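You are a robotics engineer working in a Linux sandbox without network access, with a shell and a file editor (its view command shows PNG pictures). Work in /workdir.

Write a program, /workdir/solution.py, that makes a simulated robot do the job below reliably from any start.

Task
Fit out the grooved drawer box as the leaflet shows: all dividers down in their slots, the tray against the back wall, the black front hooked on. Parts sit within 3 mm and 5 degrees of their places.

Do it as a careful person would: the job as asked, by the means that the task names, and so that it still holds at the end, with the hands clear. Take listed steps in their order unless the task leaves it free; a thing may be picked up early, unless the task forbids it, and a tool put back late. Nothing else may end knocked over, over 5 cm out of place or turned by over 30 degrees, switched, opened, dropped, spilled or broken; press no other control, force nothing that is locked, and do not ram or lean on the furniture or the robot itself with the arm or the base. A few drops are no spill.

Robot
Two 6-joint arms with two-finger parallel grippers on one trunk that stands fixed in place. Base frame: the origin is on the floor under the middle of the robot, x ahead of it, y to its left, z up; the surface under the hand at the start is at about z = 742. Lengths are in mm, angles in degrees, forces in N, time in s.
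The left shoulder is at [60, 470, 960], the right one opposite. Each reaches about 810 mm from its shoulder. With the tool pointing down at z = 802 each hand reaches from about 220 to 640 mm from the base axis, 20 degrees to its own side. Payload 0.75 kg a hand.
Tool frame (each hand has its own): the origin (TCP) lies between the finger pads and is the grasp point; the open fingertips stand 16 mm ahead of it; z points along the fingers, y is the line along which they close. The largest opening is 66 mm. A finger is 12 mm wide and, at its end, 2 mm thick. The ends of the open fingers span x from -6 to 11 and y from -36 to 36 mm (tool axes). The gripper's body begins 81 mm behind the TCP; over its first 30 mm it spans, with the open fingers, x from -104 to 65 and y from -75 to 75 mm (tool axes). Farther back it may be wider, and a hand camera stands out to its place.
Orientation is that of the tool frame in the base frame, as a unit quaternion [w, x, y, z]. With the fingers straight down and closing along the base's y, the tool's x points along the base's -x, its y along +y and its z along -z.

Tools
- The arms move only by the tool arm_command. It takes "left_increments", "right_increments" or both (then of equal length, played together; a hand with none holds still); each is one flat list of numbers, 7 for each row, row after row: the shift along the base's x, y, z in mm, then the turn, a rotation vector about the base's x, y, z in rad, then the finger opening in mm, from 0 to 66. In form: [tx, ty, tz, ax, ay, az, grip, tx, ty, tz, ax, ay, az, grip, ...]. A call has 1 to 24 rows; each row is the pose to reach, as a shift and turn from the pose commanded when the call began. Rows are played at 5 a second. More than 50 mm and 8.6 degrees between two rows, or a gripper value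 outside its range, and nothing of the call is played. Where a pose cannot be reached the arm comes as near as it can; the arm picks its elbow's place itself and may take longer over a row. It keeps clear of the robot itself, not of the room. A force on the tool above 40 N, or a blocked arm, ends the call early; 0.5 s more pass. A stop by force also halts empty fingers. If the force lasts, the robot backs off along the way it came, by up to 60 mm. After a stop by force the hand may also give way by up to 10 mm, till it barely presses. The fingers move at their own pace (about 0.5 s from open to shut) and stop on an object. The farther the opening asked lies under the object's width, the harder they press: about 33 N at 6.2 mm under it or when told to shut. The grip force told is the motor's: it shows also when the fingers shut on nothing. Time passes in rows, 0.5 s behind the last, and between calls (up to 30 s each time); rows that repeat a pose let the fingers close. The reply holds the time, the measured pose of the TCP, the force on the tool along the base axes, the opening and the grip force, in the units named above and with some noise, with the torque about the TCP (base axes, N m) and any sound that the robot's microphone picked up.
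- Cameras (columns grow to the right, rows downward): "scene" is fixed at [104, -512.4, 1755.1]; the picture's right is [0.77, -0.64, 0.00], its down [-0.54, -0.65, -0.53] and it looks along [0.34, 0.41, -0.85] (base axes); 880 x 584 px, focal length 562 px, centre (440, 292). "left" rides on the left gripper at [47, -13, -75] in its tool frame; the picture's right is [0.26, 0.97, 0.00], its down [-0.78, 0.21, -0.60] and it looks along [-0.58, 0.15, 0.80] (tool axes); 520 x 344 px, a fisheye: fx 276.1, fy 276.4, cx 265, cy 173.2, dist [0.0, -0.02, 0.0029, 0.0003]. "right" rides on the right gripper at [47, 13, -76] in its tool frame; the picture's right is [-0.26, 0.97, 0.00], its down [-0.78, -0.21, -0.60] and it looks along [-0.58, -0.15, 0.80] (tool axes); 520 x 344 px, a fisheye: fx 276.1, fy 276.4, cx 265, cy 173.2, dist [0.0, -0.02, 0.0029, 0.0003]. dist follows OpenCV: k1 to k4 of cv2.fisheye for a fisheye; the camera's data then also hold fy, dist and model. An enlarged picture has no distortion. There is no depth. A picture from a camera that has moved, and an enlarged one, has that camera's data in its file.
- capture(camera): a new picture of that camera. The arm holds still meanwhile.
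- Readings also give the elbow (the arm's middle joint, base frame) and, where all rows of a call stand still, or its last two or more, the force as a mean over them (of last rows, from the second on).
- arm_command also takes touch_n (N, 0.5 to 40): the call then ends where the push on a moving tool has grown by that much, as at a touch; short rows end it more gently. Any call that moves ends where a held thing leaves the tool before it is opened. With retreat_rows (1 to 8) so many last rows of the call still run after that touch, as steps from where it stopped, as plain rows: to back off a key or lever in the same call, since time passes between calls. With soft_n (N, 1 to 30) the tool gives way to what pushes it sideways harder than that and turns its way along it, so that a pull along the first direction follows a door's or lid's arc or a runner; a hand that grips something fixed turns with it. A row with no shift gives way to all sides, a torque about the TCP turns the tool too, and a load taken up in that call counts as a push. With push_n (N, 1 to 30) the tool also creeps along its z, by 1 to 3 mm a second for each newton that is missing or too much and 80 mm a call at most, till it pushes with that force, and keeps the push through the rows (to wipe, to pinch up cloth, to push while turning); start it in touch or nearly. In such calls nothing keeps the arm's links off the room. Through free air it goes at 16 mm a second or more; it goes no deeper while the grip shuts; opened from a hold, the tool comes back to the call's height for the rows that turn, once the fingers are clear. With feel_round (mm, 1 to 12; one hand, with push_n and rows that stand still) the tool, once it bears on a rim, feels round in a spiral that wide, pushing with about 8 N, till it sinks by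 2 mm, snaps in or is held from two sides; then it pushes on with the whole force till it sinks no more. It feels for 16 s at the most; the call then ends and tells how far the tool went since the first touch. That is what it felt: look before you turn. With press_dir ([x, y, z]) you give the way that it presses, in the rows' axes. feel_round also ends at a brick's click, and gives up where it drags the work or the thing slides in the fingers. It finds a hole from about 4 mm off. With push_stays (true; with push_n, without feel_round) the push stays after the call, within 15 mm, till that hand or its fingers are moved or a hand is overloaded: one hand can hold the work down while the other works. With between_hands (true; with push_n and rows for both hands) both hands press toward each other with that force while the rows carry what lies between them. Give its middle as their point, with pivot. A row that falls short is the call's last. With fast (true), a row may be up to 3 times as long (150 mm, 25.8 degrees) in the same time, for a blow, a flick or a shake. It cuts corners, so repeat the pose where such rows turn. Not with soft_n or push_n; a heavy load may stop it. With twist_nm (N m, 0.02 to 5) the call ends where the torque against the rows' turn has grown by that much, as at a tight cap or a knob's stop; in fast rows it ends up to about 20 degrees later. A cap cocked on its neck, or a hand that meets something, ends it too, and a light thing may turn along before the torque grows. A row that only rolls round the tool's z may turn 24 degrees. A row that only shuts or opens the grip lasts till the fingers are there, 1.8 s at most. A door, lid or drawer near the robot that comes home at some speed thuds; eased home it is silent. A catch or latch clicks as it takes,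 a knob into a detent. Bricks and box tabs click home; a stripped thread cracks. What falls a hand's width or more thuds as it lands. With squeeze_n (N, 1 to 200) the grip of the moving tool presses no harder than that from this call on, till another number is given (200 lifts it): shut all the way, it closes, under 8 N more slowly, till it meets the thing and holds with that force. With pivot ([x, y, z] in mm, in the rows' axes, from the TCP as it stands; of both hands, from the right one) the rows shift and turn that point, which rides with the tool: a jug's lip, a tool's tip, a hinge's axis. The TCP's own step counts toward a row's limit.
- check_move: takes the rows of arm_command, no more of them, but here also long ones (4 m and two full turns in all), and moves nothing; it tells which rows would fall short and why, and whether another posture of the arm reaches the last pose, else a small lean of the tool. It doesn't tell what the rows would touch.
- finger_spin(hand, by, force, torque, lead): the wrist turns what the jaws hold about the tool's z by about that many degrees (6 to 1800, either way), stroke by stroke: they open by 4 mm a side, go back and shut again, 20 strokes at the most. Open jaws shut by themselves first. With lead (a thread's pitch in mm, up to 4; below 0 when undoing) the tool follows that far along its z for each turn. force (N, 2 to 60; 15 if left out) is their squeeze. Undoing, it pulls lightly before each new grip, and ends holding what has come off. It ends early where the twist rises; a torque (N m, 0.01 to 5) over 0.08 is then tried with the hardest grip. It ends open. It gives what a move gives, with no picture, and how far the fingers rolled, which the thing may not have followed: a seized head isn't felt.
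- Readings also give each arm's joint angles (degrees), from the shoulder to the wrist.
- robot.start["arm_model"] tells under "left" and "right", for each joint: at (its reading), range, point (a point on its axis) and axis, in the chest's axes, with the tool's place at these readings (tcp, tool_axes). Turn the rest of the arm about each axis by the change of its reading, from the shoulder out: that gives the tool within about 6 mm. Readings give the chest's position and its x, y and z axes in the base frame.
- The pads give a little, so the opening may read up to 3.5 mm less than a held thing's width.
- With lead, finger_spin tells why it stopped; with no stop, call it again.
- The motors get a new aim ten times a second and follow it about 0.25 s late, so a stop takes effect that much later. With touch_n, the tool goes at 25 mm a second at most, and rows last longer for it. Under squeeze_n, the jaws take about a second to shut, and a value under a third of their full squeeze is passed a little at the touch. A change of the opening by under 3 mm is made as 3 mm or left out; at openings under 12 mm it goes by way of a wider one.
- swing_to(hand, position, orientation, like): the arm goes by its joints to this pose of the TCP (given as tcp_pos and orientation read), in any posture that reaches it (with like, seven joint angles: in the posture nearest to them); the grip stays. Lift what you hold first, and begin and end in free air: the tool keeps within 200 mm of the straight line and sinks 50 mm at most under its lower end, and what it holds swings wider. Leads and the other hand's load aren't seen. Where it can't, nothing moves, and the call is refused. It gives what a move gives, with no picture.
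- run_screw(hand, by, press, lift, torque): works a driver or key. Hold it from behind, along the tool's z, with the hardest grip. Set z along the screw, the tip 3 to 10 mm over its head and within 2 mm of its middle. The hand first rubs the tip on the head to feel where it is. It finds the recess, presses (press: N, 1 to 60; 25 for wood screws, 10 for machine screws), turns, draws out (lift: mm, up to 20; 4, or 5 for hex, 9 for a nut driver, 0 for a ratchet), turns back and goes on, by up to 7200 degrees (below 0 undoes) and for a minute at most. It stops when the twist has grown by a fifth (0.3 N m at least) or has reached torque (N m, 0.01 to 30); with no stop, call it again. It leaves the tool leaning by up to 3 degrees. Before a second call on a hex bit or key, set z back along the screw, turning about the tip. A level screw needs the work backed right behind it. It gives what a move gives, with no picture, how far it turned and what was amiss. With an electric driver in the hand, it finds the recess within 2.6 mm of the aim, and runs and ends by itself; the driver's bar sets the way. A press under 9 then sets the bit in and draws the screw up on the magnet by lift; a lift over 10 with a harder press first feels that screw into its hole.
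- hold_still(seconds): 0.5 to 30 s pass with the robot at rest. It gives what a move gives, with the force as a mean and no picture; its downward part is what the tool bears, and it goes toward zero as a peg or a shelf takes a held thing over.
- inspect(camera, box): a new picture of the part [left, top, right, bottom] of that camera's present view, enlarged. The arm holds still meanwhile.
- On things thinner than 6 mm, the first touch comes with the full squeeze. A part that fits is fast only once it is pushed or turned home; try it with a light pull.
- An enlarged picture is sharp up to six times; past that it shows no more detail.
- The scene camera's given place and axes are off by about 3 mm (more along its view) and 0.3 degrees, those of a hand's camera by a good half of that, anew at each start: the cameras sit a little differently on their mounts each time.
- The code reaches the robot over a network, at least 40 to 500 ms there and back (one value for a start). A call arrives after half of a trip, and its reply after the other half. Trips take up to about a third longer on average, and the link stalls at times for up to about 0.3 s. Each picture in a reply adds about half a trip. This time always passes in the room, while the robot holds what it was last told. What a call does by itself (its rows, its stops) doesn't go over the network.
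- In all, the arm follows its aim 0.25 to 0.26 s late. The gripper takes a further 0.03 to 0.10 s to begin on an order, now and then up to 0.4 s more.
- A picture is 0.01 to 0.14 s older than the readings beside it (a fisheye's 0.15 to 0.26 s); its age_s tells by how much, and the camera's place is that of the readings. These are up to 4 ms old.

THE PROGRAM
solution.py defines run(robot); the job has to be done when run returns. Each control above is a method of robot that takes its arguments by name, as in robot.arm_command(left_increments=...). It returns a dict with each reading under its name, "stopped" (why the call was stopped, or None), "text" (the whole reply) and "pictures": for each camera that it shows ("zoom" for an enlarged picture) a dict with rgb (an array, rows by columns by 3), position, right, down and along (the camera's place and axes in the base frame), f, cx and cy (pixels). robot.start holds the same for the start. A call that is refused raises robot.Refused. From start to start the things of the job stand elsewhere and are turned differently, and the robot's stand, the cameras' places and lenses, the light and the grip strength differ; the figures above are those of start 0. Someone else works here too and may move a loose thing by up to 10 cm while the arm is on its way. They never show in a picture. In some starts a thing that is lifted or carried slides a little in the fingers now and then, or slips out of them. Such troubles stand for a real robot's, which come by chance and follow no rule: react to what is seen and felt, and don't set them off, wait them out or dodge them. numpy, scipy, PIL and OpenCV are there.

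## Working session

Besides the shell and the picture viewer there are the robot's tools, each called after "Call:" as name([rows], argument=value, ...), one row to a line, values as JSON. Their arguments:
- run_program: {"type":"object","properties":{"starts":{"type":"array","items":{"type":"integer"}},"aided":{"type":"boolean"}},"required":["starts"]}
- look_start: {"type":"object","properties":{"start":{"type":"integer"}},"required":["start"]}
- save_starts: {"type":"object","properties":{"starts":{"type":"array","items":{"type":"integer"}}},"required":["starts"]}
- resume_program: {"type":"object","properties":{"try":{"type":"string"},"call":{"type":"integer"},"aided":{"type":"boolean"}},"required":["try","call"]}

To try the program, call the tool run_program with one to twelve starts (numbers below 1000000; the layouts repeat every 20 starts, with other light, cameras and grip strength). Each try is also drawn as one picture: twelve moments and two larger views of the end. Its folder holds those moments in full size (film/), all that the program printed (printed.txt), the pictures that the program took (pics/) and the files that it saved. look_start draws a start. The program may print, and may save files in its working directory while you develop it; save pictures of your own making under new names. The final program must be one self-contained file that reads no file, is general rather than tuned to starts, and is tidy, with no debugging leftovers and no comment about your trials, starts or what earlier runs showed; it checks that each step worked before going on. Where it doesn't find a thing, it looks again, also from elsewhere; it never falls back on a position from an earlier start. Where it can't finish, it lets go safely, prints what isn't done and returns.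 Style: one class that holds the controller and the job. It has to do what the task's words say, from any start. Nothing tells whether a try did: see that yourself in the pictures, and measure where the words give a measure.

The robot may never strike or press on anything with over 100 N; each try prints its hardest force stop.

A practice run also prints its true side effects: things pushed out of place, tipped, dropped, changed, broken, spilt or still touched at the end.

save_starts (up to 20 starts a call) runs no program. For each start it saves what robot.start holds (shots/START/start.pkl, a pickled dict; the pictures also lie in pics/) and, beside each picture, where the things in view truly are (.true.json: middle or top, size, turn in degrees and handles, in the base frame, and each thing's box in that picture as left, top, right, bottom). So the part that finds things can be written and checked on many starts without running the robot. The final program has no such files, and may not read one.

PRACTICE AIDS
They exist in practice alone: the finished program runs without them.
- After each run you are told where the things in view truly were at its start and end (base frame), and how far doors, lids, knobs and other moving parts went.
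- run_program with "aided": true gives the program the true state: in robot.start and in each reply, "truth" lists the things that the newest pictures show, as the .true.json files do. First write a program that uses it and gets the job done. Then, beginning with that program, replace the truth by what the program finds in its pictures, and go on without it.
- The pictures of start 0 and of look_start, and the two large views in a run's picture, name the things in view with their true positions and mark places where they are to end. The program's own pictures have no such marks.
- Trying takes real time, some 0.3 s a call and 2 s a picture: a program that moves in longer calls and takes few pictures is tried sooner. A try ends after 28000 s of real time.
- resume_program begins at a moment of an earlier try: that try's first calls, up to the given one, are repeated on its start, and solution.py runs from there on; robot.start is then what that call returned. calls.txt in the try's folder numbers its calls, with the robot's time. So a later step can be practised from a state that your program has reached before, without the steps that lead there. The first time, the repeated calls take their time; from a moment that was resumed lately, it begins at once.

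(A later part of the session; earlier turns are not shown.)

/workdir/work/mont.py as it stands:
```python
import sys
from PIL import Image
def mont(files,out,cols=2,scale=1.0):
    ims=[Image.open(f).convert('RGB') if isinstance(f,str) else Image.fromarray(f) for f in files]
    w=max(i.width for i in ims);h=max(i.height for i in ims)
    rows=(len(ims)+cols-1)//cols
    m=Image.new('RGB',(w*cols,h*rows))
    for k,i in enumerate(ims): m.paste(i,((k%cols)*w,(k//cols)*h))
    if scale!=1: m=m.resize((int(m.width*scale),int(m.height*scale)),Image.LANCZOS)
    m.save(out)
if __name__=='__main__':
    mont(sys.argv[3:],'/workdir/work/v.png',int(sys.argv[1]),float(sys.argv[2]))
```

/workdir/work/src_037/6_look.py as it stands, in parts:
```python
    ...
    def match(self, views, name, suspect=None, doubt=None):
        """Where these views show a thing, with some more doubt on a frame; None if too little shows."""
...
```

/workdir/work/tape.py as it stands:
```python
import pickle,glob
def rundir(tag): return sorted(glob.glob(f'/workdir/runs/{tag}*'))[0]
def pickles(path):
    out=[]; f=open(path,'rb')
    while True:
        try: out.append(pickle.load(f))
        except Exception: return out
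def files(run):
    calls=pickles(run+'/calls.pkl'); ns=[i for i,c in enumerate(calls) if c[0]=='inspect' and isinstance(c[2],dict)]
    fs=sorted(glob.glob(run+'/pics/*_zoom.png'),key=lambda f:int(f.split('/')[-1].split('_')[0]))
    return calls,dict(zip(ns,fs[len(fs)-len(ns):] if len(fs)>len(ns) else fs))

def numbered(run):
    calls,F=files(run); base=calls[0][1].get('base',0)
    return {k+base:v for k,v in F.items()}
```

```bash
cd /workdir/work; awk '/place short divider 1/{p=1} p' ../runs/037_start216/log.txt | grep -vE "^    #" | sed -n 12,70p | cut -c1-170; echo; awk '/place short divider 1/{p=1} p' ../runs/037_start216/log.txt | grep side | head -20
```

```text
      route lack 13 rows 43 gaps 46 -18@41 -18
[522 t1337] travel right [ 262. -564. 1020.]
      [526] run-up [217.1 -27.9 118.1] [ 135.1 -159.7  119.1]
[526 t0] DROP short divider 1 [499. 287. 869.]
      [527] run-up [203.7 -27.  122. ] [ 129.3 -154.8  122.7]
[530 t1370] seek short divider 1
[531 t1372] travel left [ 386.  274. 1191.]
[535 t1388] travel right [ 358.  106. 1098.]
      side short divider 1 1.5
   seek -> box True [510. 264. 757.] tilt 99 truth short divider [505.0, 264.0, 757.0] 84 25.2s
[546 t1416] pick short divider 1
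   any_grip left cost 4.7 tip [42.  2. 21.] z [ 0.  1. -0.] w 42.0 1.7s
[546 t1416] travel left [510. 302. 868.] True
      side short divider 1 3.2
      side short divider 1 5.4
    [556] settle True [-1.2  1.1 -0.6] [0.11 0.3  0.01] F[5.0, -0.9, -1.5]
    [558] settle True [-0.9  0.3  0.1] [0.11 0.13 0.08] F[-3.9, 2.1, -2.0]
    [559] jaws left 41.0 25.2N
   pick -> left 3.9s
[560 t1476] hand_over short divider 1 left
   meeting at [347. -57. 979.] tip [-21.   0.  23.] z [ 0.64  0.   -0.77] w 6.0 tools [-0.35 -0.61 -0.71] [ 0.35  0.61 -0.71] 1.2s
[560 t1476] travel left [317. -18. 981.]
      route lack 34 rows 31 gaps 1 -18@28 -17
[560 t1476] travel right [ 262. -564. 1020.]
[567 t1512] watch right short divider 1 False
[567 t1512] travel right [ 288. -190. 1279.]
      side short divider 1 5.6
      side short divider 1 5.7
    [575] ends short divider 1 [-130.7   87.3  263.5] [-153.3  131.5  198.8] roll -39.9 grip [43.   1.2 21. ] p-1.1 r57.2 y-1.1 F[-2.4, 1.8, -0.6]
   meeting at [347. -57. 979.] tip [-21.   0.  23.] z [ 0.64  0.   -0.77] w 6.0 tools [-0.31 -0.62 -0.72] [ 0.35  0.61 -0.71] 1.0s
[575 t1535] travel left [316. -17. 981.]
[576 t1538] travel right [ 253. -101. 1060.] True
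      side short divider 1 5.7
      side short divider 1 5.4
      side short divider 1 5.4
    [586] settle True [ 0.3 -1.6  2.4] [ 0.13 -0.4  -0.16] F[0.4, -0.6, -2.3]
    [587] settle True [-0.2 -0.4  1.6] [-0.01 -0.42  0.23] F[0.8, 0.7, -2.1]
    [588] jaws right 5.2 25.2N
   hand_over -> right 9.4s
[590 t1574] insert short divider 1 right
[590 t1574] travel right [438.  67. 894.]
      route lack 38 rows 51 gaps 49 -22@41 -16
[590 t1574] travel left [  95.  875. 1020.]
[597 t1608] watch left short divider 1 False
[598 t1610] travel left [ 548.  325. 1070.]
      side short divider 1 6.4
      side short divider 1 7.8
    [606] ends short divider 1 [ -1.3  -0.1 106.3] [ -1.3  -1.7 106.1] roll -0.2 grip [-21.    0.6  24.2] p40.0 r0.5 y-0.2 F[1.6, 2.8, 0.0]
[606 t1634] hover short divider 1 right (0, 0.0)
      side short divider 1 9.3
    [610] ends short divider 1 [ 0.3  0.9 86.5] [ 0.3  0.8 86.6] roll 0.2 grip [-21.    0.5  24.1] p40.1 r0.4 y-0.3 F[-6.6, -5.7, -0.1]
[610 t1639] hover short divider 1 right (0.0, 0.0)
[610 t1639] pass_level short divider 1 right 77 (0.0, 0.0)
      [611] run-up [ 1.2  0.2 78.3] [ 1.2  1.2 78.8]
      [612] run-up [ 0.4  0.4 77.8] [ 0.4  0.5 77.4]
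      [613] read [-0.6  0.5 70.1] [-0.6  0.2 69.8]
      side short divider 1 10.4
    [616] ends short divider 1 [-0.6  0.4 70.6] [-0.6  0.1 70.1] roll 0.1 grip [-20.9   0.5  24. ] p40.1 r0.5 y-0.4 F[-8.7, -8.4, -0.5]
      [617] read [-0.8  0.4 64.5] [-0.8  0.2 63.9]

      side short divider 1 2.8
      side short divider 1 4.5
      side short divider 1 1.5
      side short divider 1 3.2
      side short divider 1 5.4
      side short divider 1 5.6
      side short divider 1 5.7
      side short divider 1 5.7
      side short divider 1 5.4
      side short divider 1 5.4
      side short divider 1 6.4
      side short divider 1 7.8
      side short divider 1 9.3
      side short divider 1 10.4
      side short divider 1 12.2
      side short divider 1 13.7
      side short divider 1 16.3
      side short divider 1 19.5
      side short divider 1 23.2
      side short divider 1 26.6
```

```bash
cd /workdir/work; tail -75 ../runs/037_start215/log.txt | head -58 | cut -c1-170
```

```text
[809 t1698] watch left tray False
[809 t1698] travel left [ 432.   28. 1072.]
    #812l box: 0.41 n177 d[-0.1  0.8 -0.2][0.1 0.  0.1]
    #812l box wide: 0.29 n251 d[-71.7   0.6  -0.3][-0.   0.   0.3]
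    #812l box arm: 0.41 n177 d[-0.3  0.8 -0.4][0.  0.  0.1]
    #812l tray: 0.41 n142 d[-3.9  0.1  2.1][ 1.1 -0.6 -0.4]
    #812l tray wide: 0.39 n144 d[-3.9  0.2  0.7][ 0.1 -1.  -0.8]
    #816s box: 0.84 n197 d[-0. -0. -0.][ 0.  0. -0.]
    #814l #815l box: 0.25 n74 d[-0.5 -0.6 -0.6][-0.   0.1 -0.1]
    #814l #815l box arm: 0.24 n120 d[ 6.2 19.7  0.1][ 2.3 -0.6  0.4]
    #814l #815l #816s tray: 0.18 n277 d[-0.6 -2.6  0.7][1.7 0.1 0.2]
    #814l #815l #816s tray wide: 0.20 n283 d[-18.1   2.    7.2][7.2 1.  1.4]
    #819s box: 0.84 n269 d[-0.  0. -0.][0. 0. 0.]
    #818l box: 0.36 n178 d[-0.5 -1.3 -0.2][-0.1  0.1  0. ]
    #818l box arm: 0.38 n175 d[-1.1 -1.4 -0.7][-0.3  0.1  0.1]
    #818l #819s tray: 0.25 n269 d[-0.2 -2.8  3.9][1.1 0.2 0.4]
    #818l #819s tray wide: 0.25 n273 d[-6.1 -3.1  3.5][ 0.5 -2.1 -1.7]
    [820] ends tray [-3.9 -4.6 65.8] [-3.9 -5.8 68.7] roll 1.2 grip [  2.7 -50.8  10.1] p9.3 r-1.0 y-0.6 F[-0.1, -1.0, -2.3]
[820 t1715] watch left tray True
[820 t1715] travel left [ 444.   21. 1084.]
    #823l box: 0.47 n94 d[-0.4  0.5  0. ][ 0.  0. -0.]
    #823l box wide: 0.35 n144 d[-0.6 17.2 -0.4][0.  0.1 0.2]
    #823l box arm: 0.37 n154 d[-1.  19.3  0.3][2.  0.2 0.6]
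    #823l tray: 0.39 n141 d[-1.   0.   0.1][ 0.6 -0.6 -0.2]
    #823l tray wide: 0.40 n140 d[-0.8  0.4 -0. ][ 0.8 -0.9 -0.5]
    #827s box: 0.84 n198 d[-0.  0. -0.][ 0.  0. -0.]
    #825l #826l box: 0.17 n69 d[ 0.1 -0.8  0.1][-0.1 -0.  -0.1]
    #825l #826l box arm: 0.19 n119 d[ 6.8 18.8 -0.8][ 2.  -0.6  0.5]
    #825l #826l #827s tray: 0.21 n286 d[-0.9 -3.   2.5][ 0.7 -0.4  0.1]
    #825l #826l #827s tray wide: 0.21 n267 d[17.9 -0.1  6.3][ 4.6 -3.9 -2.2]
    #830s box: 0.85 n269 d[-0. -0. -0.][0. 0. 0.]
    #829l box: 0.50 n93 d[-0.1 -0.1  0.1][-0.  0. -0.]
    #829l box arm: 0.39 n149 d[-0.7 18.7  0.4][2.  0.1 0.6]
    #829l #830s tray: 0.25 n267 d[ 1.8 -2.   5.5][3.5 0.3 0.5]
    #829l #830s tray wide: 0.26 n266 d[ 2.2 -1.9  5.7][3.7 0.2 0.5]
    [831] ends tray [-4.  -4.  66.4] [-4.  -5.3 69. ] roll 1.2 grip [  2.7 -50.8  10.1] p9.3 r-1.0 y-0.6 F[-0.2, 0.4, -1.6]
[831 t1731] watch left tray True
[831 t1731] travel left [ 435.   28. 1075.]
    #834l box: 0.39 n183 d[-0.6 -0.8 -0.1][-0.1  0.1 -0. ]
    #834l box wide: 0.32 n193 d[-66.1  -0.5   0.3][-0.  -0.1  0.3]
    #834l box arm: 0.28 n246 d[14.3 13.6 20.5][ 0.3 -2.2  1.7]
    #834l tray: 0.39 n142 d[-0.8 -0.7 -1.2][-0.3 -0.7 -0.4]
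    #834l tray wide: 0.42 n140 d[-0.8 -0.5 -2.5][-1.2 -1.  -0.7]
    #838s box: 0.84 n198 d[-0.  0. -0.][ 0.  0. -0.]
    #836l #837l box: 0.28 n75 d[-0.3 -0.6 -0.2][-0.   0.  -0.1]
    #836l #837l box arm: 0.26 n118 d[ 6.4 19.3 -0.5][ 2.1 -0.6  0.5]
    #836l #837l #838s tray: 0.18 n269 d[-0.6 -1.6  4. ][ 3.  -1.  -0.5]
    #836l #837l #838s tray wide: 0.20 n253 d[16.  -4.3  4. ][ 0.2 -6.1 -0.2]
    #841s box: 0.84 n269 d[-0. -0. -0.][-0.  0.  0.]
    #840l box: 0.39 n181 d[-0.3 -0.6  0. ][-0.1  0.   0. ]
    #840l box arm: 0.40 n182 d[-0.7 -0.7 -0.2][-0.2  0.   0.1]
    #840l #841s tray: 0.25 n266 d[-0.9 -2.   3.9][ 2.1 -0.8 -0.3]
    #840l #841s tray wide: 0.26 n266 d[-0.9 -1.8  3.6][ 2.  -1.  -0.5]
    [842] ends tray [-4.  -3.9 66.6] [-4.1 -5.2 69.2] roll 1.2 grip [  2.7 -50.8  10.1] p9.3 r-1.0 y-0.6 F[0.2, 0.1, -1.4]
[842 t1747] travel right [ 618. -552.  811.]
      route lack 14 rows 57 gaps 48 9@56 9
[848 t1771] travel left [ 262.  564. 1020.]
[852 t1788] travel right [ 188. -652. 1020.]
```

```bash
cd /workdir/work; tail -115 ../runs/037_start215/log.txt | head -42 | cut -c1-170; python3 - <<'EOF'
import tape
calls=tape.pickles('/workdir/runs/037_start215/calls.pkl')
for k in range(803,813):
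    n,kw,r=calls[k]
    if isinstance(r,dict): print(k,n,r.get('right_opening'),r.get('right_tcp_pos'),[(t['centre'],t['yaw'],t.get('tilt')) for t in r.get('truth') or [] if t['name']=='top tray'])
EOF
cat fits.py; python3 fits.py 037_start215 812 819
```

```text
    #787r tray: 0.47 n192 d[ 0.9  1.1 -2.5][0.4 1.1 0.3]
    #787r tray: 0.69 n95 d[-0.3  0.2 -1.9][-0.2  1.5 -0. ]
    #787r tray: 0.52 n184 d[-1.5  0.  -3. ][1.9 2.6 0.1]
    #787r tray: 0.69 n95 d[-0.   0.3 -1.5][-0.2  1.2 -0. ]
    #787r tray: 0.50 n184 d[-0.9 -0.1 -2.5][1.8 2.  0.1]
    #787r tray: 0.49 n80 d[-1.  -0.5 -0.1][-4.4  1.5  0.9]
    #787r tray: 0.46 n190 d[-0.9  3.4 -3.2][ 8.5  1.7 -0.2]
    #787r tray: 0.51 n185 d[-0.  -0.2  1.6][ 0.7  0.3 -0. ]
    #787r tray: 0.69 n95 d[ 0.1  0.1 -0.5][-0.2  0.4 -0. ]
    #787r tray: 0.48 n189 d[-1.8 -1.6 -2.6][-1.3  3.6  0.3]
    #787r tray: 0.68 n62 d[-0.2  0.1 -2.3][-1.9  1.8  0.1]
    #787r tray: 0.48 n191 d[-0.   0.8 -2.4][-1.1 -0.4  0.2]
    #787r tray: 0.58 n78 d[-0.1 -0.4  0.4][-0.2 -0.6 -0.4]
    #787r tray: 0.51 n190 d[ 0.1 -1.5  1.1][-0.7 -0.   0.1]
    #787r tray: 0.69 n62 d[-0.2  0.2 -0.8][-1.5  0.6  0.1]
    #787r tray: 0.51 n190 d[-0.2 -1.1  0.7][-0.3  0.7  0.3]
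    #787r tray: 0.69 n62 d[-0.1  0.1 -0.1][-1.1  0.1  0. ]
    #787r tray: 0.53 n190 d[-0.5  3.1 -2.1][8.  2.1 0.1]
    #787r tray: 0.54 n79 d[-0.4 -0.4  0.2][-2.   0.3  0.3]
    #787r tray: 0.66 n64 d[-0.7 -0.1 -1.3][-2.2  0.9  0.2]
    #787r tray: 0.51 n184 d[-2.1  0.3 -3.5][1.8 3.1 0. ]
    #787r tray: 0.69 n95 d[-0.1  0.  -0.9][-0.3  0.7  0.1]
    #787r tray: 0.49 n190 d[-1.3  0.1 -3.2][ 1.3  2.6 -0.1]
    #787r tray: 0.56 n64 d[ 0.2 -0.5  0.9][ 0.7 -1.3 -0.6]
    #787r tray: 0.48 n191 d[-0.3  1.6 -2.1][1.5 0.7 0.5]
   seek -> None False [ 622. -511.  755.] tilt 0 truth top tray [625.0, -506.0, 755.0] 0 27.3s
[791 t1630] pick tray
[791 t1630] travel right [ 618. -562.  861.] True
    #794s tray: hidden
    #795r tray: 0.67 n100 d[0.2 0.2 0.4][ 0.1 -0.   0. ]
    #799r tray: 0.18 n86 d[-0.1  0.2  0.1][-0. -0.  0.]
    #799r tray wide: 0.62 n81 d[-4.   8.9 -0.1][-0.1 -0.   1.1]
    #799r tray arm: 0.63 n77 d[-9.5  8.8 -3.3][0.3 2.  1. ]
    [801] settle True [0.9 1.3 0.3] [ 0.19 -0.12  0.07] F[3.5, -0.1, -3.2]
    [804] settle False [-0.3 -0.7  1. ] [-0.13  0.01 -0.18] F[0.1, 0.6, -1.0]
    [805] jaws right 7.4 33.0N
   pick -> right 2.7s
[806 t1683] insert tray right
[806 t1683] travel right [ 436. -178.  884.]
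      route lack 13 rows 56 gaps 13 13@0 30
[809 t1698] watch left tray False
[809 t1698] travel left [ 432.   28. 1072.]
803 arm_command 35.0 [616.9, -548.9, 767.3] [([602.0, -599.0, 755.0], -90.0, 0)]
804 arm_command 35.0 [618.7, -550.5, 768.0] [([602.0, -599.0, 755.0], -90.0, 0)]
805 arm_command 7.4 [618.7, -550.1, 768.0] [([602.0, -600.0, 755.0], -90.0, 0)]
806 arm_command 7.4 [617.9, -550.2, 826.4] [([601.0, -600.0, 813.0], -90.0, 0)]
807 arm_command 7.4 [537.2, -382.6, 978.7] [([583.0, -413.0, 969.0], -14.0, 6)]
808 arm_command 7.4 [400.3, -206.7, 1015.4] [([408.0, -157.0, 1004.0], 101.0, 1)]
809 arm_command 7.4 [435.7, -170.9, 881.8] [([439.0, -121.0, 871.0], 106.0, 1)]
810 arm_command 7.4 [436.0, -170.7, 882.6] [([439.0, -121.0, 871.0], 106.0, 1)]
811 arm_command 7.4 [436.2, -170.7, 882.8] [([439.0, -121.0, 871.0], 106.0, 1)]
812 inspect None None [([439.0, -121.0, 871.0], 106.0, 1)]
"""python3 fits.py RUN n1 n2 ... [-c cols] [-s scale] [-raw]"""
import sys,pickle,glob,numpy as np,cv2
from PIL import Image
from mont import mont
a=sys.argv[1:]; cols=3; sc=1.0; raw='-raw' in a
if raw: a.remove('-raw')
if '-c' in a: i=a.index('-c'); cols=int(a[i+1]); del a[i:i+2]
if '-s' in a: i=a.index('-s'); sc=float(a[i+1]); del a[i:i+2]
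run=glob.glob(f'/workdir/runs/{a[0]}*')[0]; recs=[]
f=open(run+'/fits/all.pkl','rb')
while True:
    try: recs.append(pickle.load(f))
    except EOFError: break
import tape; F=tape.numbered(run)
ims=[]
for n in map(int,a[1:]):
    im=np.array(Image.open(F[n]).convert('RGB')); im=np.clip((im/255.)**.75*255,0,255).astype(np.uint8)
    im=cv2.resize(im,None,fx=sc,fy=sc,interpolation=cv2.INTER_CUBIC if sc>1 else cv2.INTER_AREA); best={}
    for r in recs:
        if r[0]==n and r[5]>best.get(r[1],[0]*6)[5]: best[r[1]]=r
    for r in ([] if raw else best.values()):
        for p,q,w in zip(*r[2:5]): cv2.line(im,tuple(np.rint(((p+.5)*sc-.5)*16).astype(int)),tuple(np.rint(((q+.5)*sc-.5)*16).astype(int)),(0,255,255) if w>.4 else (255,0,255),1,cv2.LINE_AA,4)
    cv2.putText(im,f'#{n} '+' '.join(f'{k[:5]} {r[5]:.2f}' for k,r in best.items()),(4,14),0,.45,(255,255,255),1); ims.append(im)
mont(ims,'/workdir/work/v.png',min(cols,len(ims)))
```

View /workdir/work/v.png

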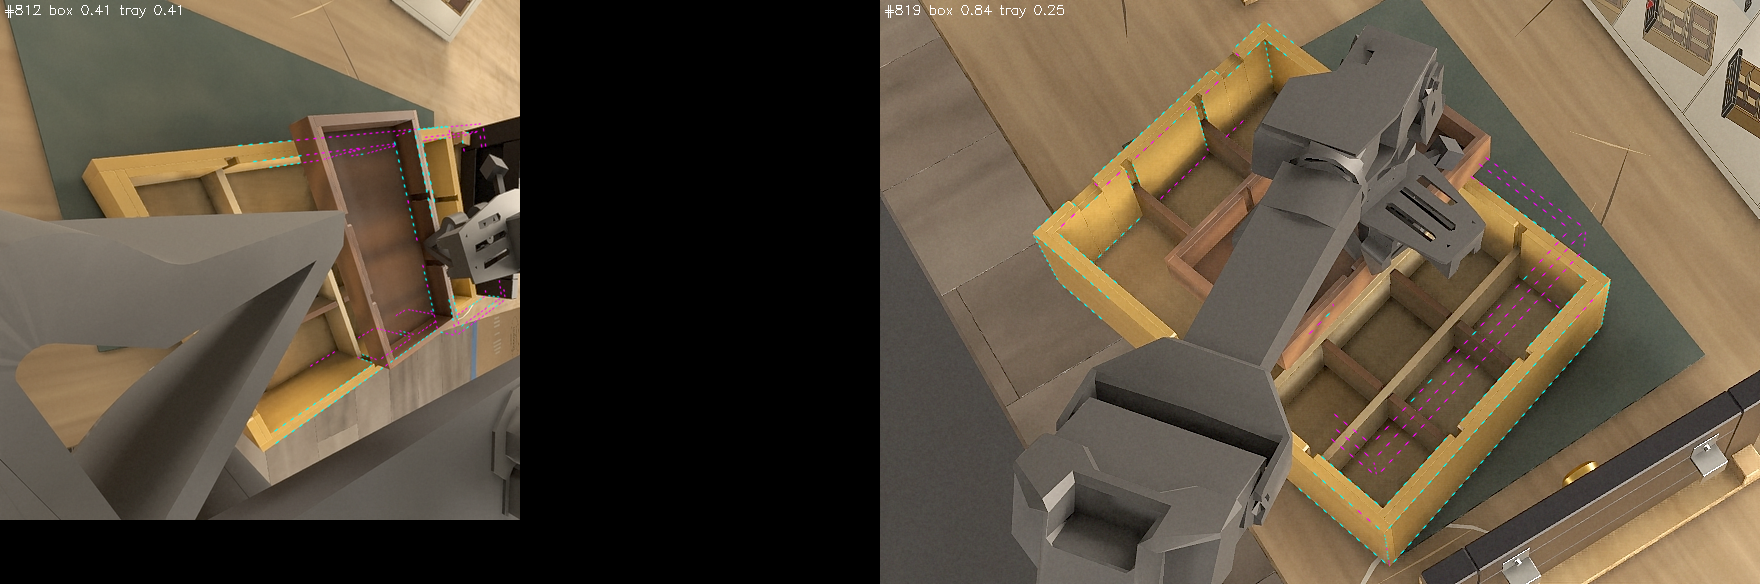

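```bash
cd /workdir/work; python3 fits.py 037_start215 794 795 799; python3 - <<'EOF'
import tape
calls=tape.pickles('/workdir/runs/037_start215/calls.pkl')
for k in range(790,803):
    n,kw,r=calls[k]
    if isinstance(r,dict): print(k,n,r.get('clock'),r.get('right_tcp_pos'),[(t['centre'],t['yaw'],t.get('tilt')) for t in r.get('truth') or [] if t['name']=='top tray'])
EOF
```

```text
790 hold_still 1628.5 [593.1, -505.8, 1077.0] [([625.0, -506.0, 755.0], -91.0, 0)]
791 hold_still 1629.7 [593.3, -505.7, 1077.2] [([625.0, -506.0, 755.0], -91.0, 0)]
792 arm_command 1663.3 [621.2, -558.5, 860.5] [([625.0, -506.0, 755.0], -91.0, 0)]
793 arm_command 1664.5 [621.2, -558.1, 861.0] [([625.0, -506.0, 755.0], -91.0, 0)]
794 inspect None None [([625.0, -506.0, 755.0], -91.0, 0)]
795 inspect None None [([625.0, -506.0, 755.0], -91.0, 0)]
796 hold_still 1666.3 [621.4, -558.1, 861.4] [([625.0, -506.0, 755.0], -91.0, 0)]
797 arm_command 1667.7 [621.7, -558.1, 861.8] [([625.0, -506.0, 755.0], -91.0, 0)]
798 arm_command 1670.0 [622.0, -558.0, 799.1] [([602.0, -599.0, 755.0], -90.0, 0)]
799 inspect None None [([602.0, -599.0, 755.0], -90.0, 0)]
800 hold_still 1671.4 [622.2, -558.0, 799.3] [([602.0, -599.0, 755.0], -90.0, 0)]
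801 arm_command 1673.5 [619.9, -548.5, 799.3] [([602.0, -599.0, 755.0], -90.0, 0)]
802 arm_command 1675.9 [616.9, -549.4, 766.4] [([602.0, -599.0, 755.0], -90.0, 0)]
```

View /workdir/work/v.png

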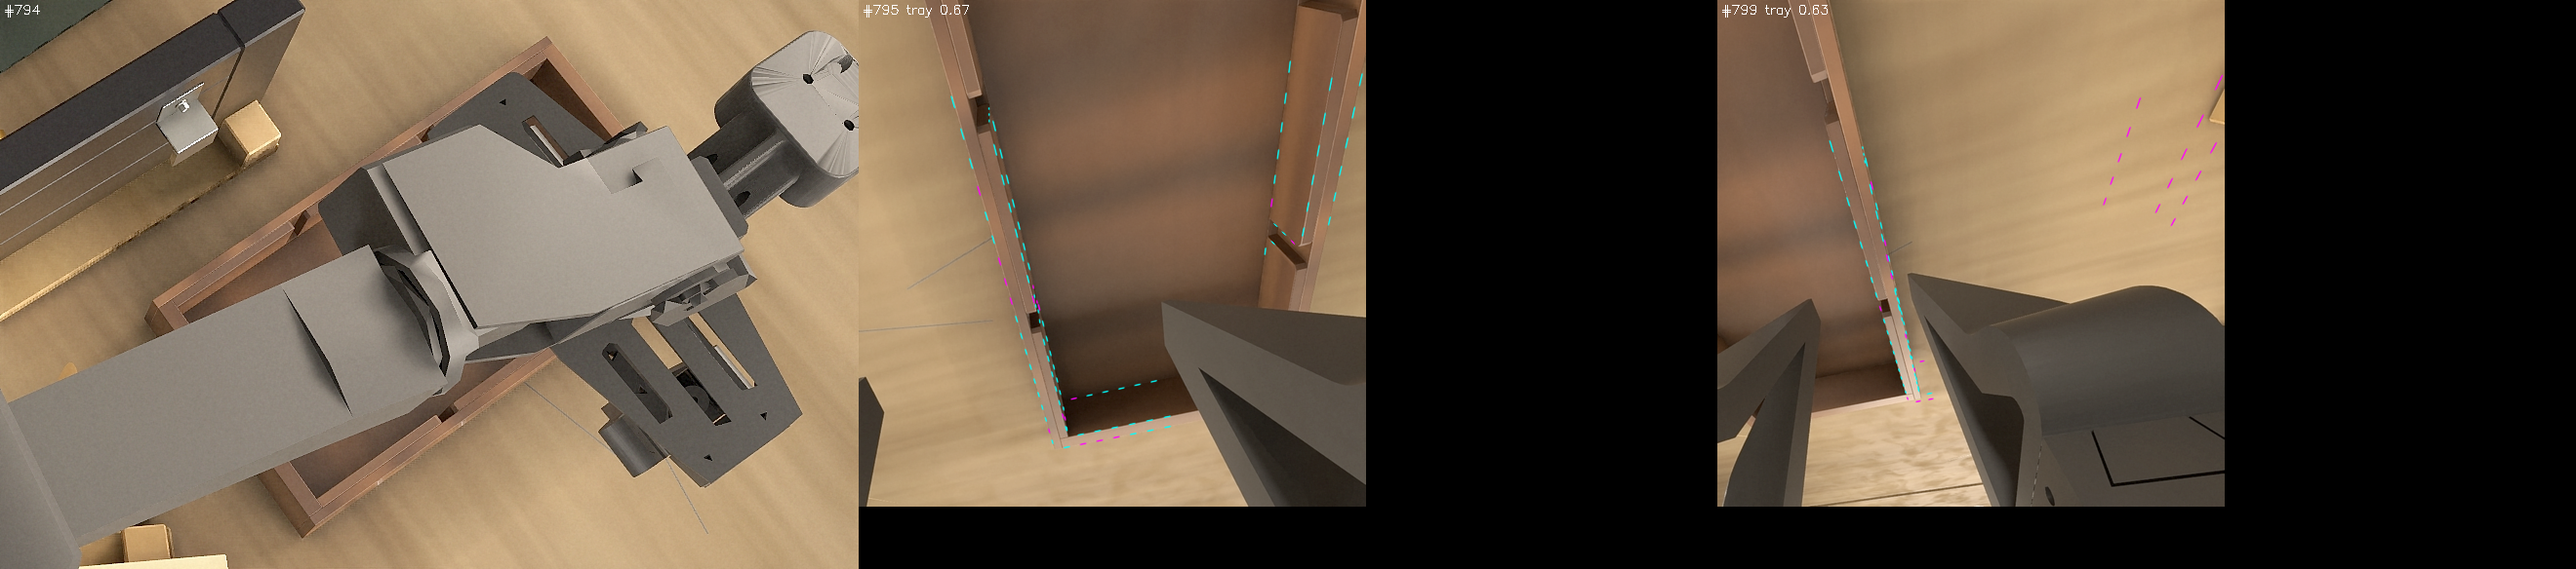

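```bash
cd /workdir/work; cat > b1.py <<'EOF'
import glob,re,sys
for run in sorted(glob.glob('/workdir/runs/030_*')+glob.glob('/workdir/runs/037_*')+glob.glob('/workdir/runs/02[4-8]_*')):
    try: L=open(run+'/log.txt').read().split('\n')
    except: continue
    ctx=''; held=False
    for i,l in enumerate(L):
        g=re.match(r'\[\d+ t\d+\] (pick|insert|drag|seek|find|calibrate|hand_over|nudge|review) ?(.*)',l)
        if g: ctx=g[1]+' '+g[2][:16]
        g=re.match(r'    (#.*?) (box|tray|divider rack|front holder|small holder): ([\d.]+) n(\d+)',l)
        if not g or (g[2]=='tray' and not ctx.startswith('pick tray') ) or ctx.startswith(('seek','find','calib')): continue
        s=float(g[3]); alts=[]
        for k in (1,2):
            h=re.match(r'    (#.*?) '+g[2]+r' (wide|arm): ([\d.]+) n(\d+) d(.*)',L[i+k])
            if h and h[1]==g[1]: alts.append((float(h[3])-(.06 if h[2]=='wide' else .12),h[2],h[3],h[4],h[5]))
        if (alts and max(alts)[0]>max(s,.4)) or (s<.4 and ctx.startswith(('pick','drag'))): print(run[-12:],ctx,'|',g[1],g[2],s,'n'+g[4],max(alts)[1:] if alts else '')
EOF
python3 b1.py | cut -c1-170 | awk 'NR<=70'; python3 b1.py | wc -l
```

```text
025_start104 pick tray divider 2 | #708s small holder 0.44 n28 ('wide', '0.83', '27', '[-0.1  0.8 -0. ][-0.  -0.   0.1]')
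025_start116 insert cross divider 1  | #294r #295r box 0.34 n202 ('arm', '0.90', '208', '[0.4 2.8 0.2][ 0.3 -0.  -0. ]')
025_start116 insert cross divider 1  | #360r #361r box 0.47 n133 ('wide', '0.84', '134', '[ 0.5  2.1 -0.2][ 0.1 -0.  -0. ]')
025_start116 insert tray divider 1 r | #727l box 0.45 n34 ('arm', '0.82', '33', '[ 2.2 -0.  -0.9][ 0.  -0.3 -0.2]')
025_start124 pick tray divider 2 | #749s small holder 0.4 n43 ('wide', '0.70', '43', '[-0.1  0.5 -0. ][-0.   0.  -0.4]')
025_start136 pick tray divider 2 | #732s small holder 0.44 n43 ('wide', '0.81', '43', '[ 0.3 -0.5 -0. ][ 0.   0.  -0.3]')
025_start139 insert tray divider 1 r | #721l box 0.49 n57 ('wide', '0.79', '77', '[ 0.9 -1.2  0. ][ 0. -0. -0.]')
026_start141 drag 10 to [383.  50. | #75l box 0.46 n168 ('wide', '0.59', '171', '[2.8 0.4 1. ][ 0.1  0.2 -0.4]')
026_start142 drag 17 to [ 443. -13 | #554r box 0.47 n121 ('arm', '0.61', '122', '[-2.2 -1.7  2.7][0.4 0.9 0.3]')
026_start142 pick tray | #578r tray 0.07 n118 ('arm', '0.23', '72', '[ 13.8 -36.5  -5.5][-6.  -1.3 -2.8]')
026_start142 pick tray | #587s tray 0.06 n238 ('wide', '0.82', '215', '[-22.7 -45.6   0. ][0.  0.  0.6]')
026_start143 insert tray right | #589l #590l box 0.29 n197 ('arm', '0.92', '187', '[ 2.4  0.5 -1.4][-0.1 -0.2 -0.4]')
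026_start143 insert tray divider 1 r | #657l box 0.53 n57 ('arm', '0.85', '56', '[ 1.1  0.  -0.4][ 0.1 -0.2 -0.1]')
026_start143 insert tray divider 1 r | #707l box 0.39 n72 ('arm', '0.94', '71', '[ 0.7  1.  -0.2][-0.  -0.  -0.1]')
026_start145 drag 6 to [379.  16.] | #68r box 0.1 n98 ('arm', '0.21', '32', '[ 18.3 -14.2   0.5][-1.7 -1.7  2.4]')
026_start145 drag 6 to [379.  16.] | #77s box 0.08 n295 ('wide', '0.78', '207', '[70.7 18.2 -0. ][  0.   -0.  -11.3]')
026_start145 drag 17 to [369. -68. | #525l box 0.53 n165 ('wide', '0.63', '163', '[-0.2 -1.4  0.2][ 0.1  0.  -0. ]')
026_start145 pick tray divider 2 | #666s small holder 0.29 n43 ('wide', '0.82', '43', '[ 0.  -0.7 -0. ][ 0.  -0.  -0.3]')
026_start156 insert long divider 1 l | #105r #106r box 0.47 n157 ('arm', '0.83', '155', '[ 0.1  2.7 -0.3][ 0.2 -0.  -0.1]')
026_start156 pick tray divider 2 | #597s small holder 0.45 n37 ('wide', '0.76', '37', '[-0.8  0.2 -0. ][-0.   0.  -0.1]')
027_start146 pick cross divider 2 | #329s divider rack 0.19 n205 ('wide', '0.74', '206', '[ 0.  -1.1 -0. ][-0.   0.   0.1]')
027_start146 drag 7 to [416.  -9.] | #727l box 0.42 n112 ('arm', '0.57', '116', '[ 0.6  1.4 -1.4][-0.5  0.1  0.6]')
027_start147 insert long divider 1 l | #137s box 0.15 n319 ('wide', '0.83', '298', '[-25.1  -7.3   0. ][ 0.  -0.   2.8]')
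027_start148 insert tray divider 1 r | #743l box 0.39 n20 ('arm', '0.88', '20', '[-0.   1.4  0.2][ 0.3  0.1 -0.1]')
027_start148 pick front | #854s front holder 0.36 n102 ('wide', '0.92', '103', '[-2.9 -0.9 -0. ][-0. -0.  0.]')
027_start150 insert long divider 2 l | #159r #160r box 0.44 n29 ('arm', '0.81', '28', '[-1.3 -0.3  0. ][ 0.   0.3 -0. ]')
027_start150 insert long divider 2 l | #164r #165r box 0.39 n59 ('arm', '0.83', '60', '[ 2.2 -0.9  1.3][ 0.2 -0.3  0.1]')
027_start150 insert long divider 2 l | #172r box 0.5 n24 ('arm', '0.81', '23', '[0.2 0.1 1.6][ 0.1  0.  -0.1]')
027_start150 insert long divider 2 l | #176r box 0.53 n26 ('arm', '0.73', '26', '[ 0.1 -2.4  0.4][-0.1  0.3 -0.2]')
027_start150 insert tray divider 1 r | #627l box 0.05 n34 ('arm', '0.90', '35', '[-2.4  0.4 -2.4][ 0.2  0.1 -0.2]')
027_start150 pick tray divider 2 | #678s small holder 0.45 n44 ('wide', '0.78', '44', '[-0.1  0.5 -0. ][0.  0.  0.6]')
027_start150 insert front right | #763l #764l box 0.39 n132 ('arm', '0.69', '167', '[3.6 0.2 0.2][-0.  -0.1  0.1]')
027_start150 review  | #778l #779l box 0.34 n192 ('arm', '0.86', '194', '[ 1.3 -0.1  1.1][-0.1 -0.1  0.1]')
027_start151 pick short divider 1 | #432s divider rack 0.37 n131 ('wide', '0.81', '121', '[ 0.  -0.6 -0. ][-0. -0. -0.]')
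027_start151 drag 11 to [ 391. -13 | #567r box 0.44 n53 ('wide', '0.53', '53', '[-0.5  0.9  0.1][-0.1  0.   0.3]')
027_start151 pick tray divider 2 | #692s small holder 0.49 n31 ('wide', '0.80', '31', '[ 1.  -0.1  0. ][-0.  -0.   0.2]')
027_start151 insert tray divider 2 r | #710l box 0.21 n55 ('arm', '0.91', '54', '[2.  2.  1.6][ 0.1  0.  -0.3]')
027_start152 insert short divider 2  | #446r box 0.53 n147 ('arm', '0.73', '153', '[-0.1  1.6 -0.4][0.1 0.  0.1]')
027_start152 insert tray right | #547l #548l box 0.24 n75 ('arm', '0.81', '75', '[ 1.7 -1.2  0.9][-0.2 -0.1  0.1]')
027_start152 insert tray divider 2 r | #674l box 0.41 n46 ('wide', '0.76', '48', '[ 1.3 -2.3  0. ][-0. -0. -0.]')
027_start152 insert tray divider 2 r | #725l box 0.29 n61 ('arm', '0.72', '60', '[2. 2. 1.][-0.  -0.5 -0.2]')
027_start153 insert long divider 1 l | #157r #158r box 0.48 n134 ('arm', '0.82', '136', '[1.  0.1 0.3][-0.  -0.   0.2]')
027_start154 insert long divider 1 l | #108r #109r box 0.55 n136 ('arm', '0.70', '129', '[-0.8 -0.3 -0.9][-0.1  0.1  0.2]')
027_start154 pick tray divider 2 | #706s small holder 0.23 n29 ('wide', '0.76', '28', '[-0.1  2.7 -0. ][0. 0. 0.]')
027_start155 insert tray right | #758l #759l box 0.46 n98 ('arm', '0.75', '98', '[ 0.2 -1.7  1.2][-0.1 -0.2 -0.1]')
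027_start164 insert cross divider 2  | #355r #356r box 0.3 n199 ('arm', '0.86', '200', '[ 0.4  2.6 -0.5][ 0.1 -0.1 -0.1]')
027_start164 pick tray | #557r tray 0.07 n80 ('wide', '0.06', '55', '[104.1 -77.3  -0. ][  0.    0.  -36.4]')
027_start164 pick tray | #566s tray 0.1 n131 ('wide', '0.81', '196', '[-26.2 -50.   -0. ][ 0.   0.  -8.1]')
027_start164 pick tray divider 2 | #723s small holder 0.05 n43 ('wide', '0.49', '43', '[  0.7 -12.7  -0. ][ 0.   0.  -0.8]')
027_start164 pick front | #773s front holder 0.42 n113 ('wide', '0.89', '113', '[-2.9  0.3 -0. ][-0.  -0.  -0.3]')
028_start181 pick tray divider 2 | #689s small holder 0.17 n41 ('wide', '0.78', '39', '[-0.1 -2.  -0. ][-0.  -0.  -0.6]')
028_start184 insert cross divider 1  | #296r #297r box 0.25 n148 ('arm', '0.82', '147', '[ 1.6 -1.5 -0.3][-0.2  0.   0.2]')
028_start184 pick tray divider 2 | #666s small holder 0.2 n44 ('wide', '0.70', '44', '[-0.5  2.9 -0. ][-0.   0.  -0.9]')
037_start211 pick tray divider 2 | #675s small holder 0.17 n14 ('wide', '0.61', '21', '[-0.7  2.2 -0. ][ 0.   0.  -0.8]')
037_start211 drag 7 to [410. -93.] | #828s box 0.5 n235 ('wide', '0.85', '227', '[22.2  1.4 -0. ][ 0.  -0.  11.1]')
037_start212 pick cross divider 1 | #576l box 0.28 n15 ('wide', '0.37', '20', '[  6.3 -13.4   0.2][ 0.   0.  -2.7]')
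037_start212 pick short divider 2 | #948s divider rack 0.3 n54 ('wide', '0.85', '54', '[-1.1 -0.3 -0. ][ 0.  0. -0.]')
037_start213 insert tray divider 2 r | #1113l box 0.54 n42 ('arm', '0.83', '43', '[0.5 0.6 0.5][-0.   0.1  0.2]')
037_start214 pick long divider 1 | #117l box 0.45 n12 ('arm', '0.93', '11', '[-0.1 -1.9 -0.1][-0.3 -0.1 -0.1]')
037_start214 drag 3 to [379.   3.] | #286s box 0.51 n248 ('wide', '0.84', '233', '[26.7 -2.3  0.1][-0.  -0.   0.6]')
037_start214 pick short divider 1 | #723s divider rack 0.53 n64 ('wide', '0.66', '60', '[-0.4 -0.7 -0. ][ 0.  -0.  -0.2]')
037_start214 pick short divider 2 | #799s divider rack 0.39 n59 ('wide', '0.80', '59', '[ 0.4 -1.2 -0. ][-0.  -0.   0.1]')
037_start214 insert short divider 2  | #850r box 0.53 n115 ('arm', '0.69', '116', '[0.8 1.3 0.4][ 0.  -0.2  0.1]')
037_start215 pick short divider 2 | #613s divider rack 0.39 n59 ('wide', '0.72', '60', '[-0.7  0.  -0. ][-0. -0.  0.]')
037_start215 pick tray | #799r tray 0.18 n86 ('wide', '0.62', '81', '[-4.   8.9 -0.1][-0.1 -0.   1.1]')
037_start216 insert short divider 1  | #1120r box 0.51 n21 ('wide', '0.79', '21', '[-0.2 -0.8  0. ][-0.  0.  0.]')
037_start216 insert short divider 1  | #1585r box 0.51 n85 ('wide', '0.76', '91', '[0.4 1.4 0.1][ 0.   0.  -0.2]')
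037_start216 insert short divider 1  | #1930r box 0.46 n21 ('wide', '0.78', '21', '[-0.7 -0.6  0. ][-0.   0.   0.2]')
037_start216 insert short divider 1  | #2136r box 0.48 n85 ('arm', '0.67', '83', '[-0.5  0.2  0.6][0.1 0.2 0.1]')
037_start216 insert short divider 1  | #2186r box 0.55 n27 ('wide', '0.79', '27', '[-0.3  0.6  0. ][ 0. -0. -0.]')
77
```

```bash
cd /workdir/work; awk '/DROP short divider 1/{p=1} p' ../runs/037_start216/log.txt | grep -E "^    #.*short divider 1:" | awk '!s[$1]++' | head -12 | cut -c1-110; python3 fits.py 037_start216 539 540 570 573 601 604 -c 3
```

```text
    #540l #541r #542s short divider 1: 0.16 n122 d[ 1.5 -0.9 -1.9][ 3.3 -0.   0.1]
    #550s #551l short divider 1: 0.69 n42 d[ 0.  0. -0.][ 0.4  0.  -0. ]
    #554l short divider 1: 0.75 n28 d[ 0.4 -0.5 -0.3][ 0.6 -0.  -0.1]
    #571r short divider 1: 0.80 n59 d[-1.2  1.4  0.1][ 2.  -0.3 -1.1]
    #573r #574s short divider 1: 0.72 n109 d[ 0.1  0.2 -0.3][ 0.2 -0.1  0. ]
    #580s short divider 1: 0.80 n49 d[-0.   0.2  0.1][-0.  -0.1 -0.1]
    #581r short divider 1: 0.88 n22 d[-0.7 -0.3 -0.7][ 0.   0.1 -0.1]
    #585r short divider 1: 0.77 n50 d[0.1 0.1 0.2][ 0.1  0.  -0.1]
    #602l short divider 1: 0.82 n58 d[-0.2 -1.   0.2][-0.9  0.  -0.5]
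    #604l #605s short divider 1: 0.80 n113 d[ 0.  -0.  -0.1][ 0.6 -0.   0. ]
    #608l #609s short divider 1: 0.76 n112 d[0.1 0.2 0.2][ 0.1  0.  -0.1]
    #614l #615s short divider 1: 0.75 n104 d[-0.1  0.2  0. ][ 0.1  0.  -0.1]Traceback (most recent call last):
  File "/workdir/work/fits.py", line 17, in <module>
    im=np.array(Image.open(F[n]).convert('RGB')); im=np.clip((im/255.)**.75*255,0,255).astype(np.uint8)
                           ~^^^
KeyError: 539
```

```bash
cd /workdir/work; python3 fits.py 037_start216 540 571 573 602 604 608 -c 3
```

```text
(no output)
```

View /workdir/work/v.png

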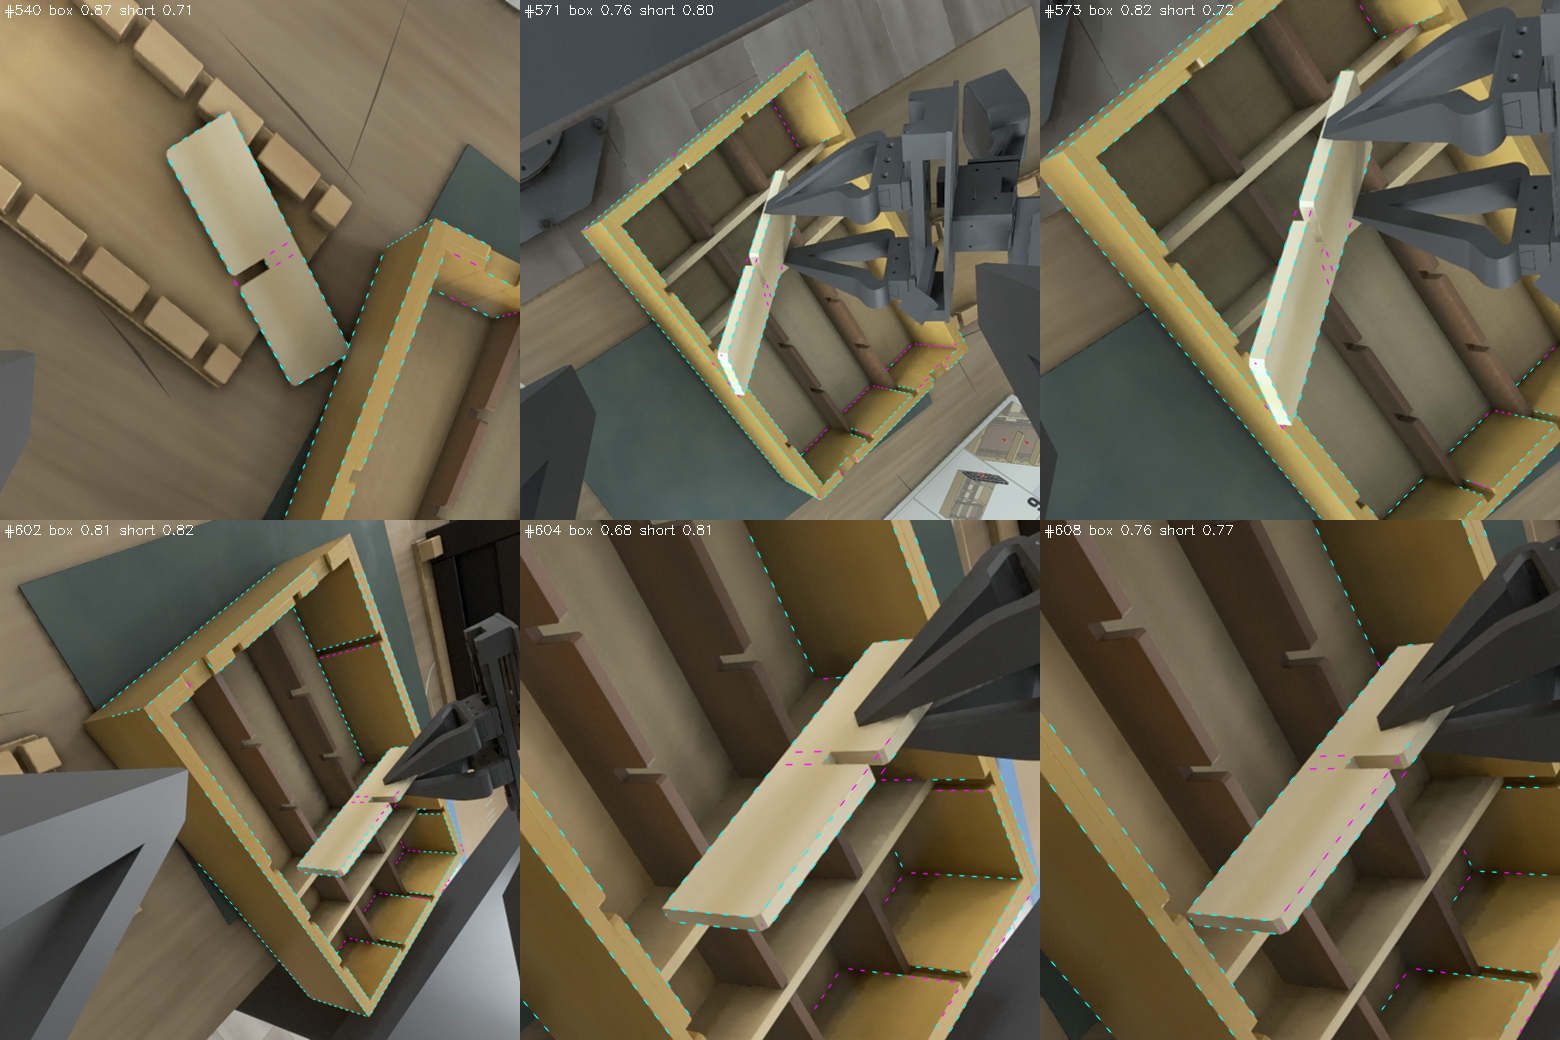

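```bash
cd /workdir/work; grep -n "is_doubtful\|\.side\b\|turn_round\|weigh_side" src/* dev.py | cut -c1-140; awk '/DROP front/{p=1} p' ../runs/037_start214/log.txt | grep -E "^    #.*front:" | head -1 | cut -c1-60; awk '/place tray divider 2/{p=1} p' ../runs/037_start212/log.txt | grep -E "^    #.*tray divider 2:" | head -1 | cut -c1-60
```

```text
src/2_things.py:233:             for facing in (np.eye(4), HALF_TURN if hold.side else turn(0, np.pi))]
src/2_things.py:234:    if not hold.side:
src/2_things.py:238:    elif not hold.side:
src/2_things.py:245:            place = shift(z=middle) @ facing @ shift(0, hold.side, top - depth / 2)
src/4_state.py:106:    def turn_round(self, name):
src/4_state.py:108:        self.frames[name].side *= -1
src/6_look.py:102:        if self.is_doubtful(name):
src/6_look.py:103:            self.weigh_side(found.views, name)
src/6_look.py:105:    def weigh_side(self, views, name):
src/6_look.py:110:                frame.side += sign * (edge_offsets(view, carry_edges(moved, edges), 1.2)[1] - 0.4).sum()
src/6_look.py:111:        if frame.side < 0:
src/6_look.py:112:            self.turn_round(name)
src/6_look.py:166:    def is_doubtful(self, name):
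src/6_look.py:168:        return frame.shape.sided and frame.side < 25 and not self.holds_parts(name)
src/6_look.py:410:                frame.side, frame.fallen = 0.0, not bonus
src/7a_plan.py:16:        tools, spot, lean = grips(hold.spots, hold.side, form.height - hold.depth, range(-50, 51, 10))
src/7a_plan.py:19:        pinch = shift(0, hold.side, form.height - hold.depth / 2)
src/7b_job.py:139:                self.turn_round(name)
src/7b_job.py:170:                    self.turn_round(name)
dev.py:87:    wrap('weigh_side',lambda self,r,t,views,name:log(f'      side {name} {self.frames[name].side:.1f}'))
dev.py:111:        M=f.where(n); log(f'  {n}: {M[:3,3].round(1)} yaw {np.degrees(np.arctan2(M[1,0],M[0,0])):.1f} tilt {np.degrees(np.arccos(
    #1212l #1213r #1214s front: 0.12 n361 d[-3.3  0.1 -0.2][
    #1311l #1312r #1313s tray divider 2: hidden
```

```bash
cd /workdir/work; python3 fits.py 037_start214 1212 1213 1214 -c 3; cp v.png m0.png; python3 fits.py 037_start212 1311 1312 1313 -c 3; python3 - <<'EOF'
from PIL import Image
a,b=Image.open('/workdir/work/m0.png'),Image.open('/workdir/work/v.png')
im=Image.new('RGB',(max(a.width,b.width),a.height+b.height)); im.paste(a,(0,0)); im.paste(b,(0,a.height)); im=im.resize((im.width*2//3,im.height*2//3)); im.save('/workdir/work/v.png')
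EOF
```

```text
(no output)
```

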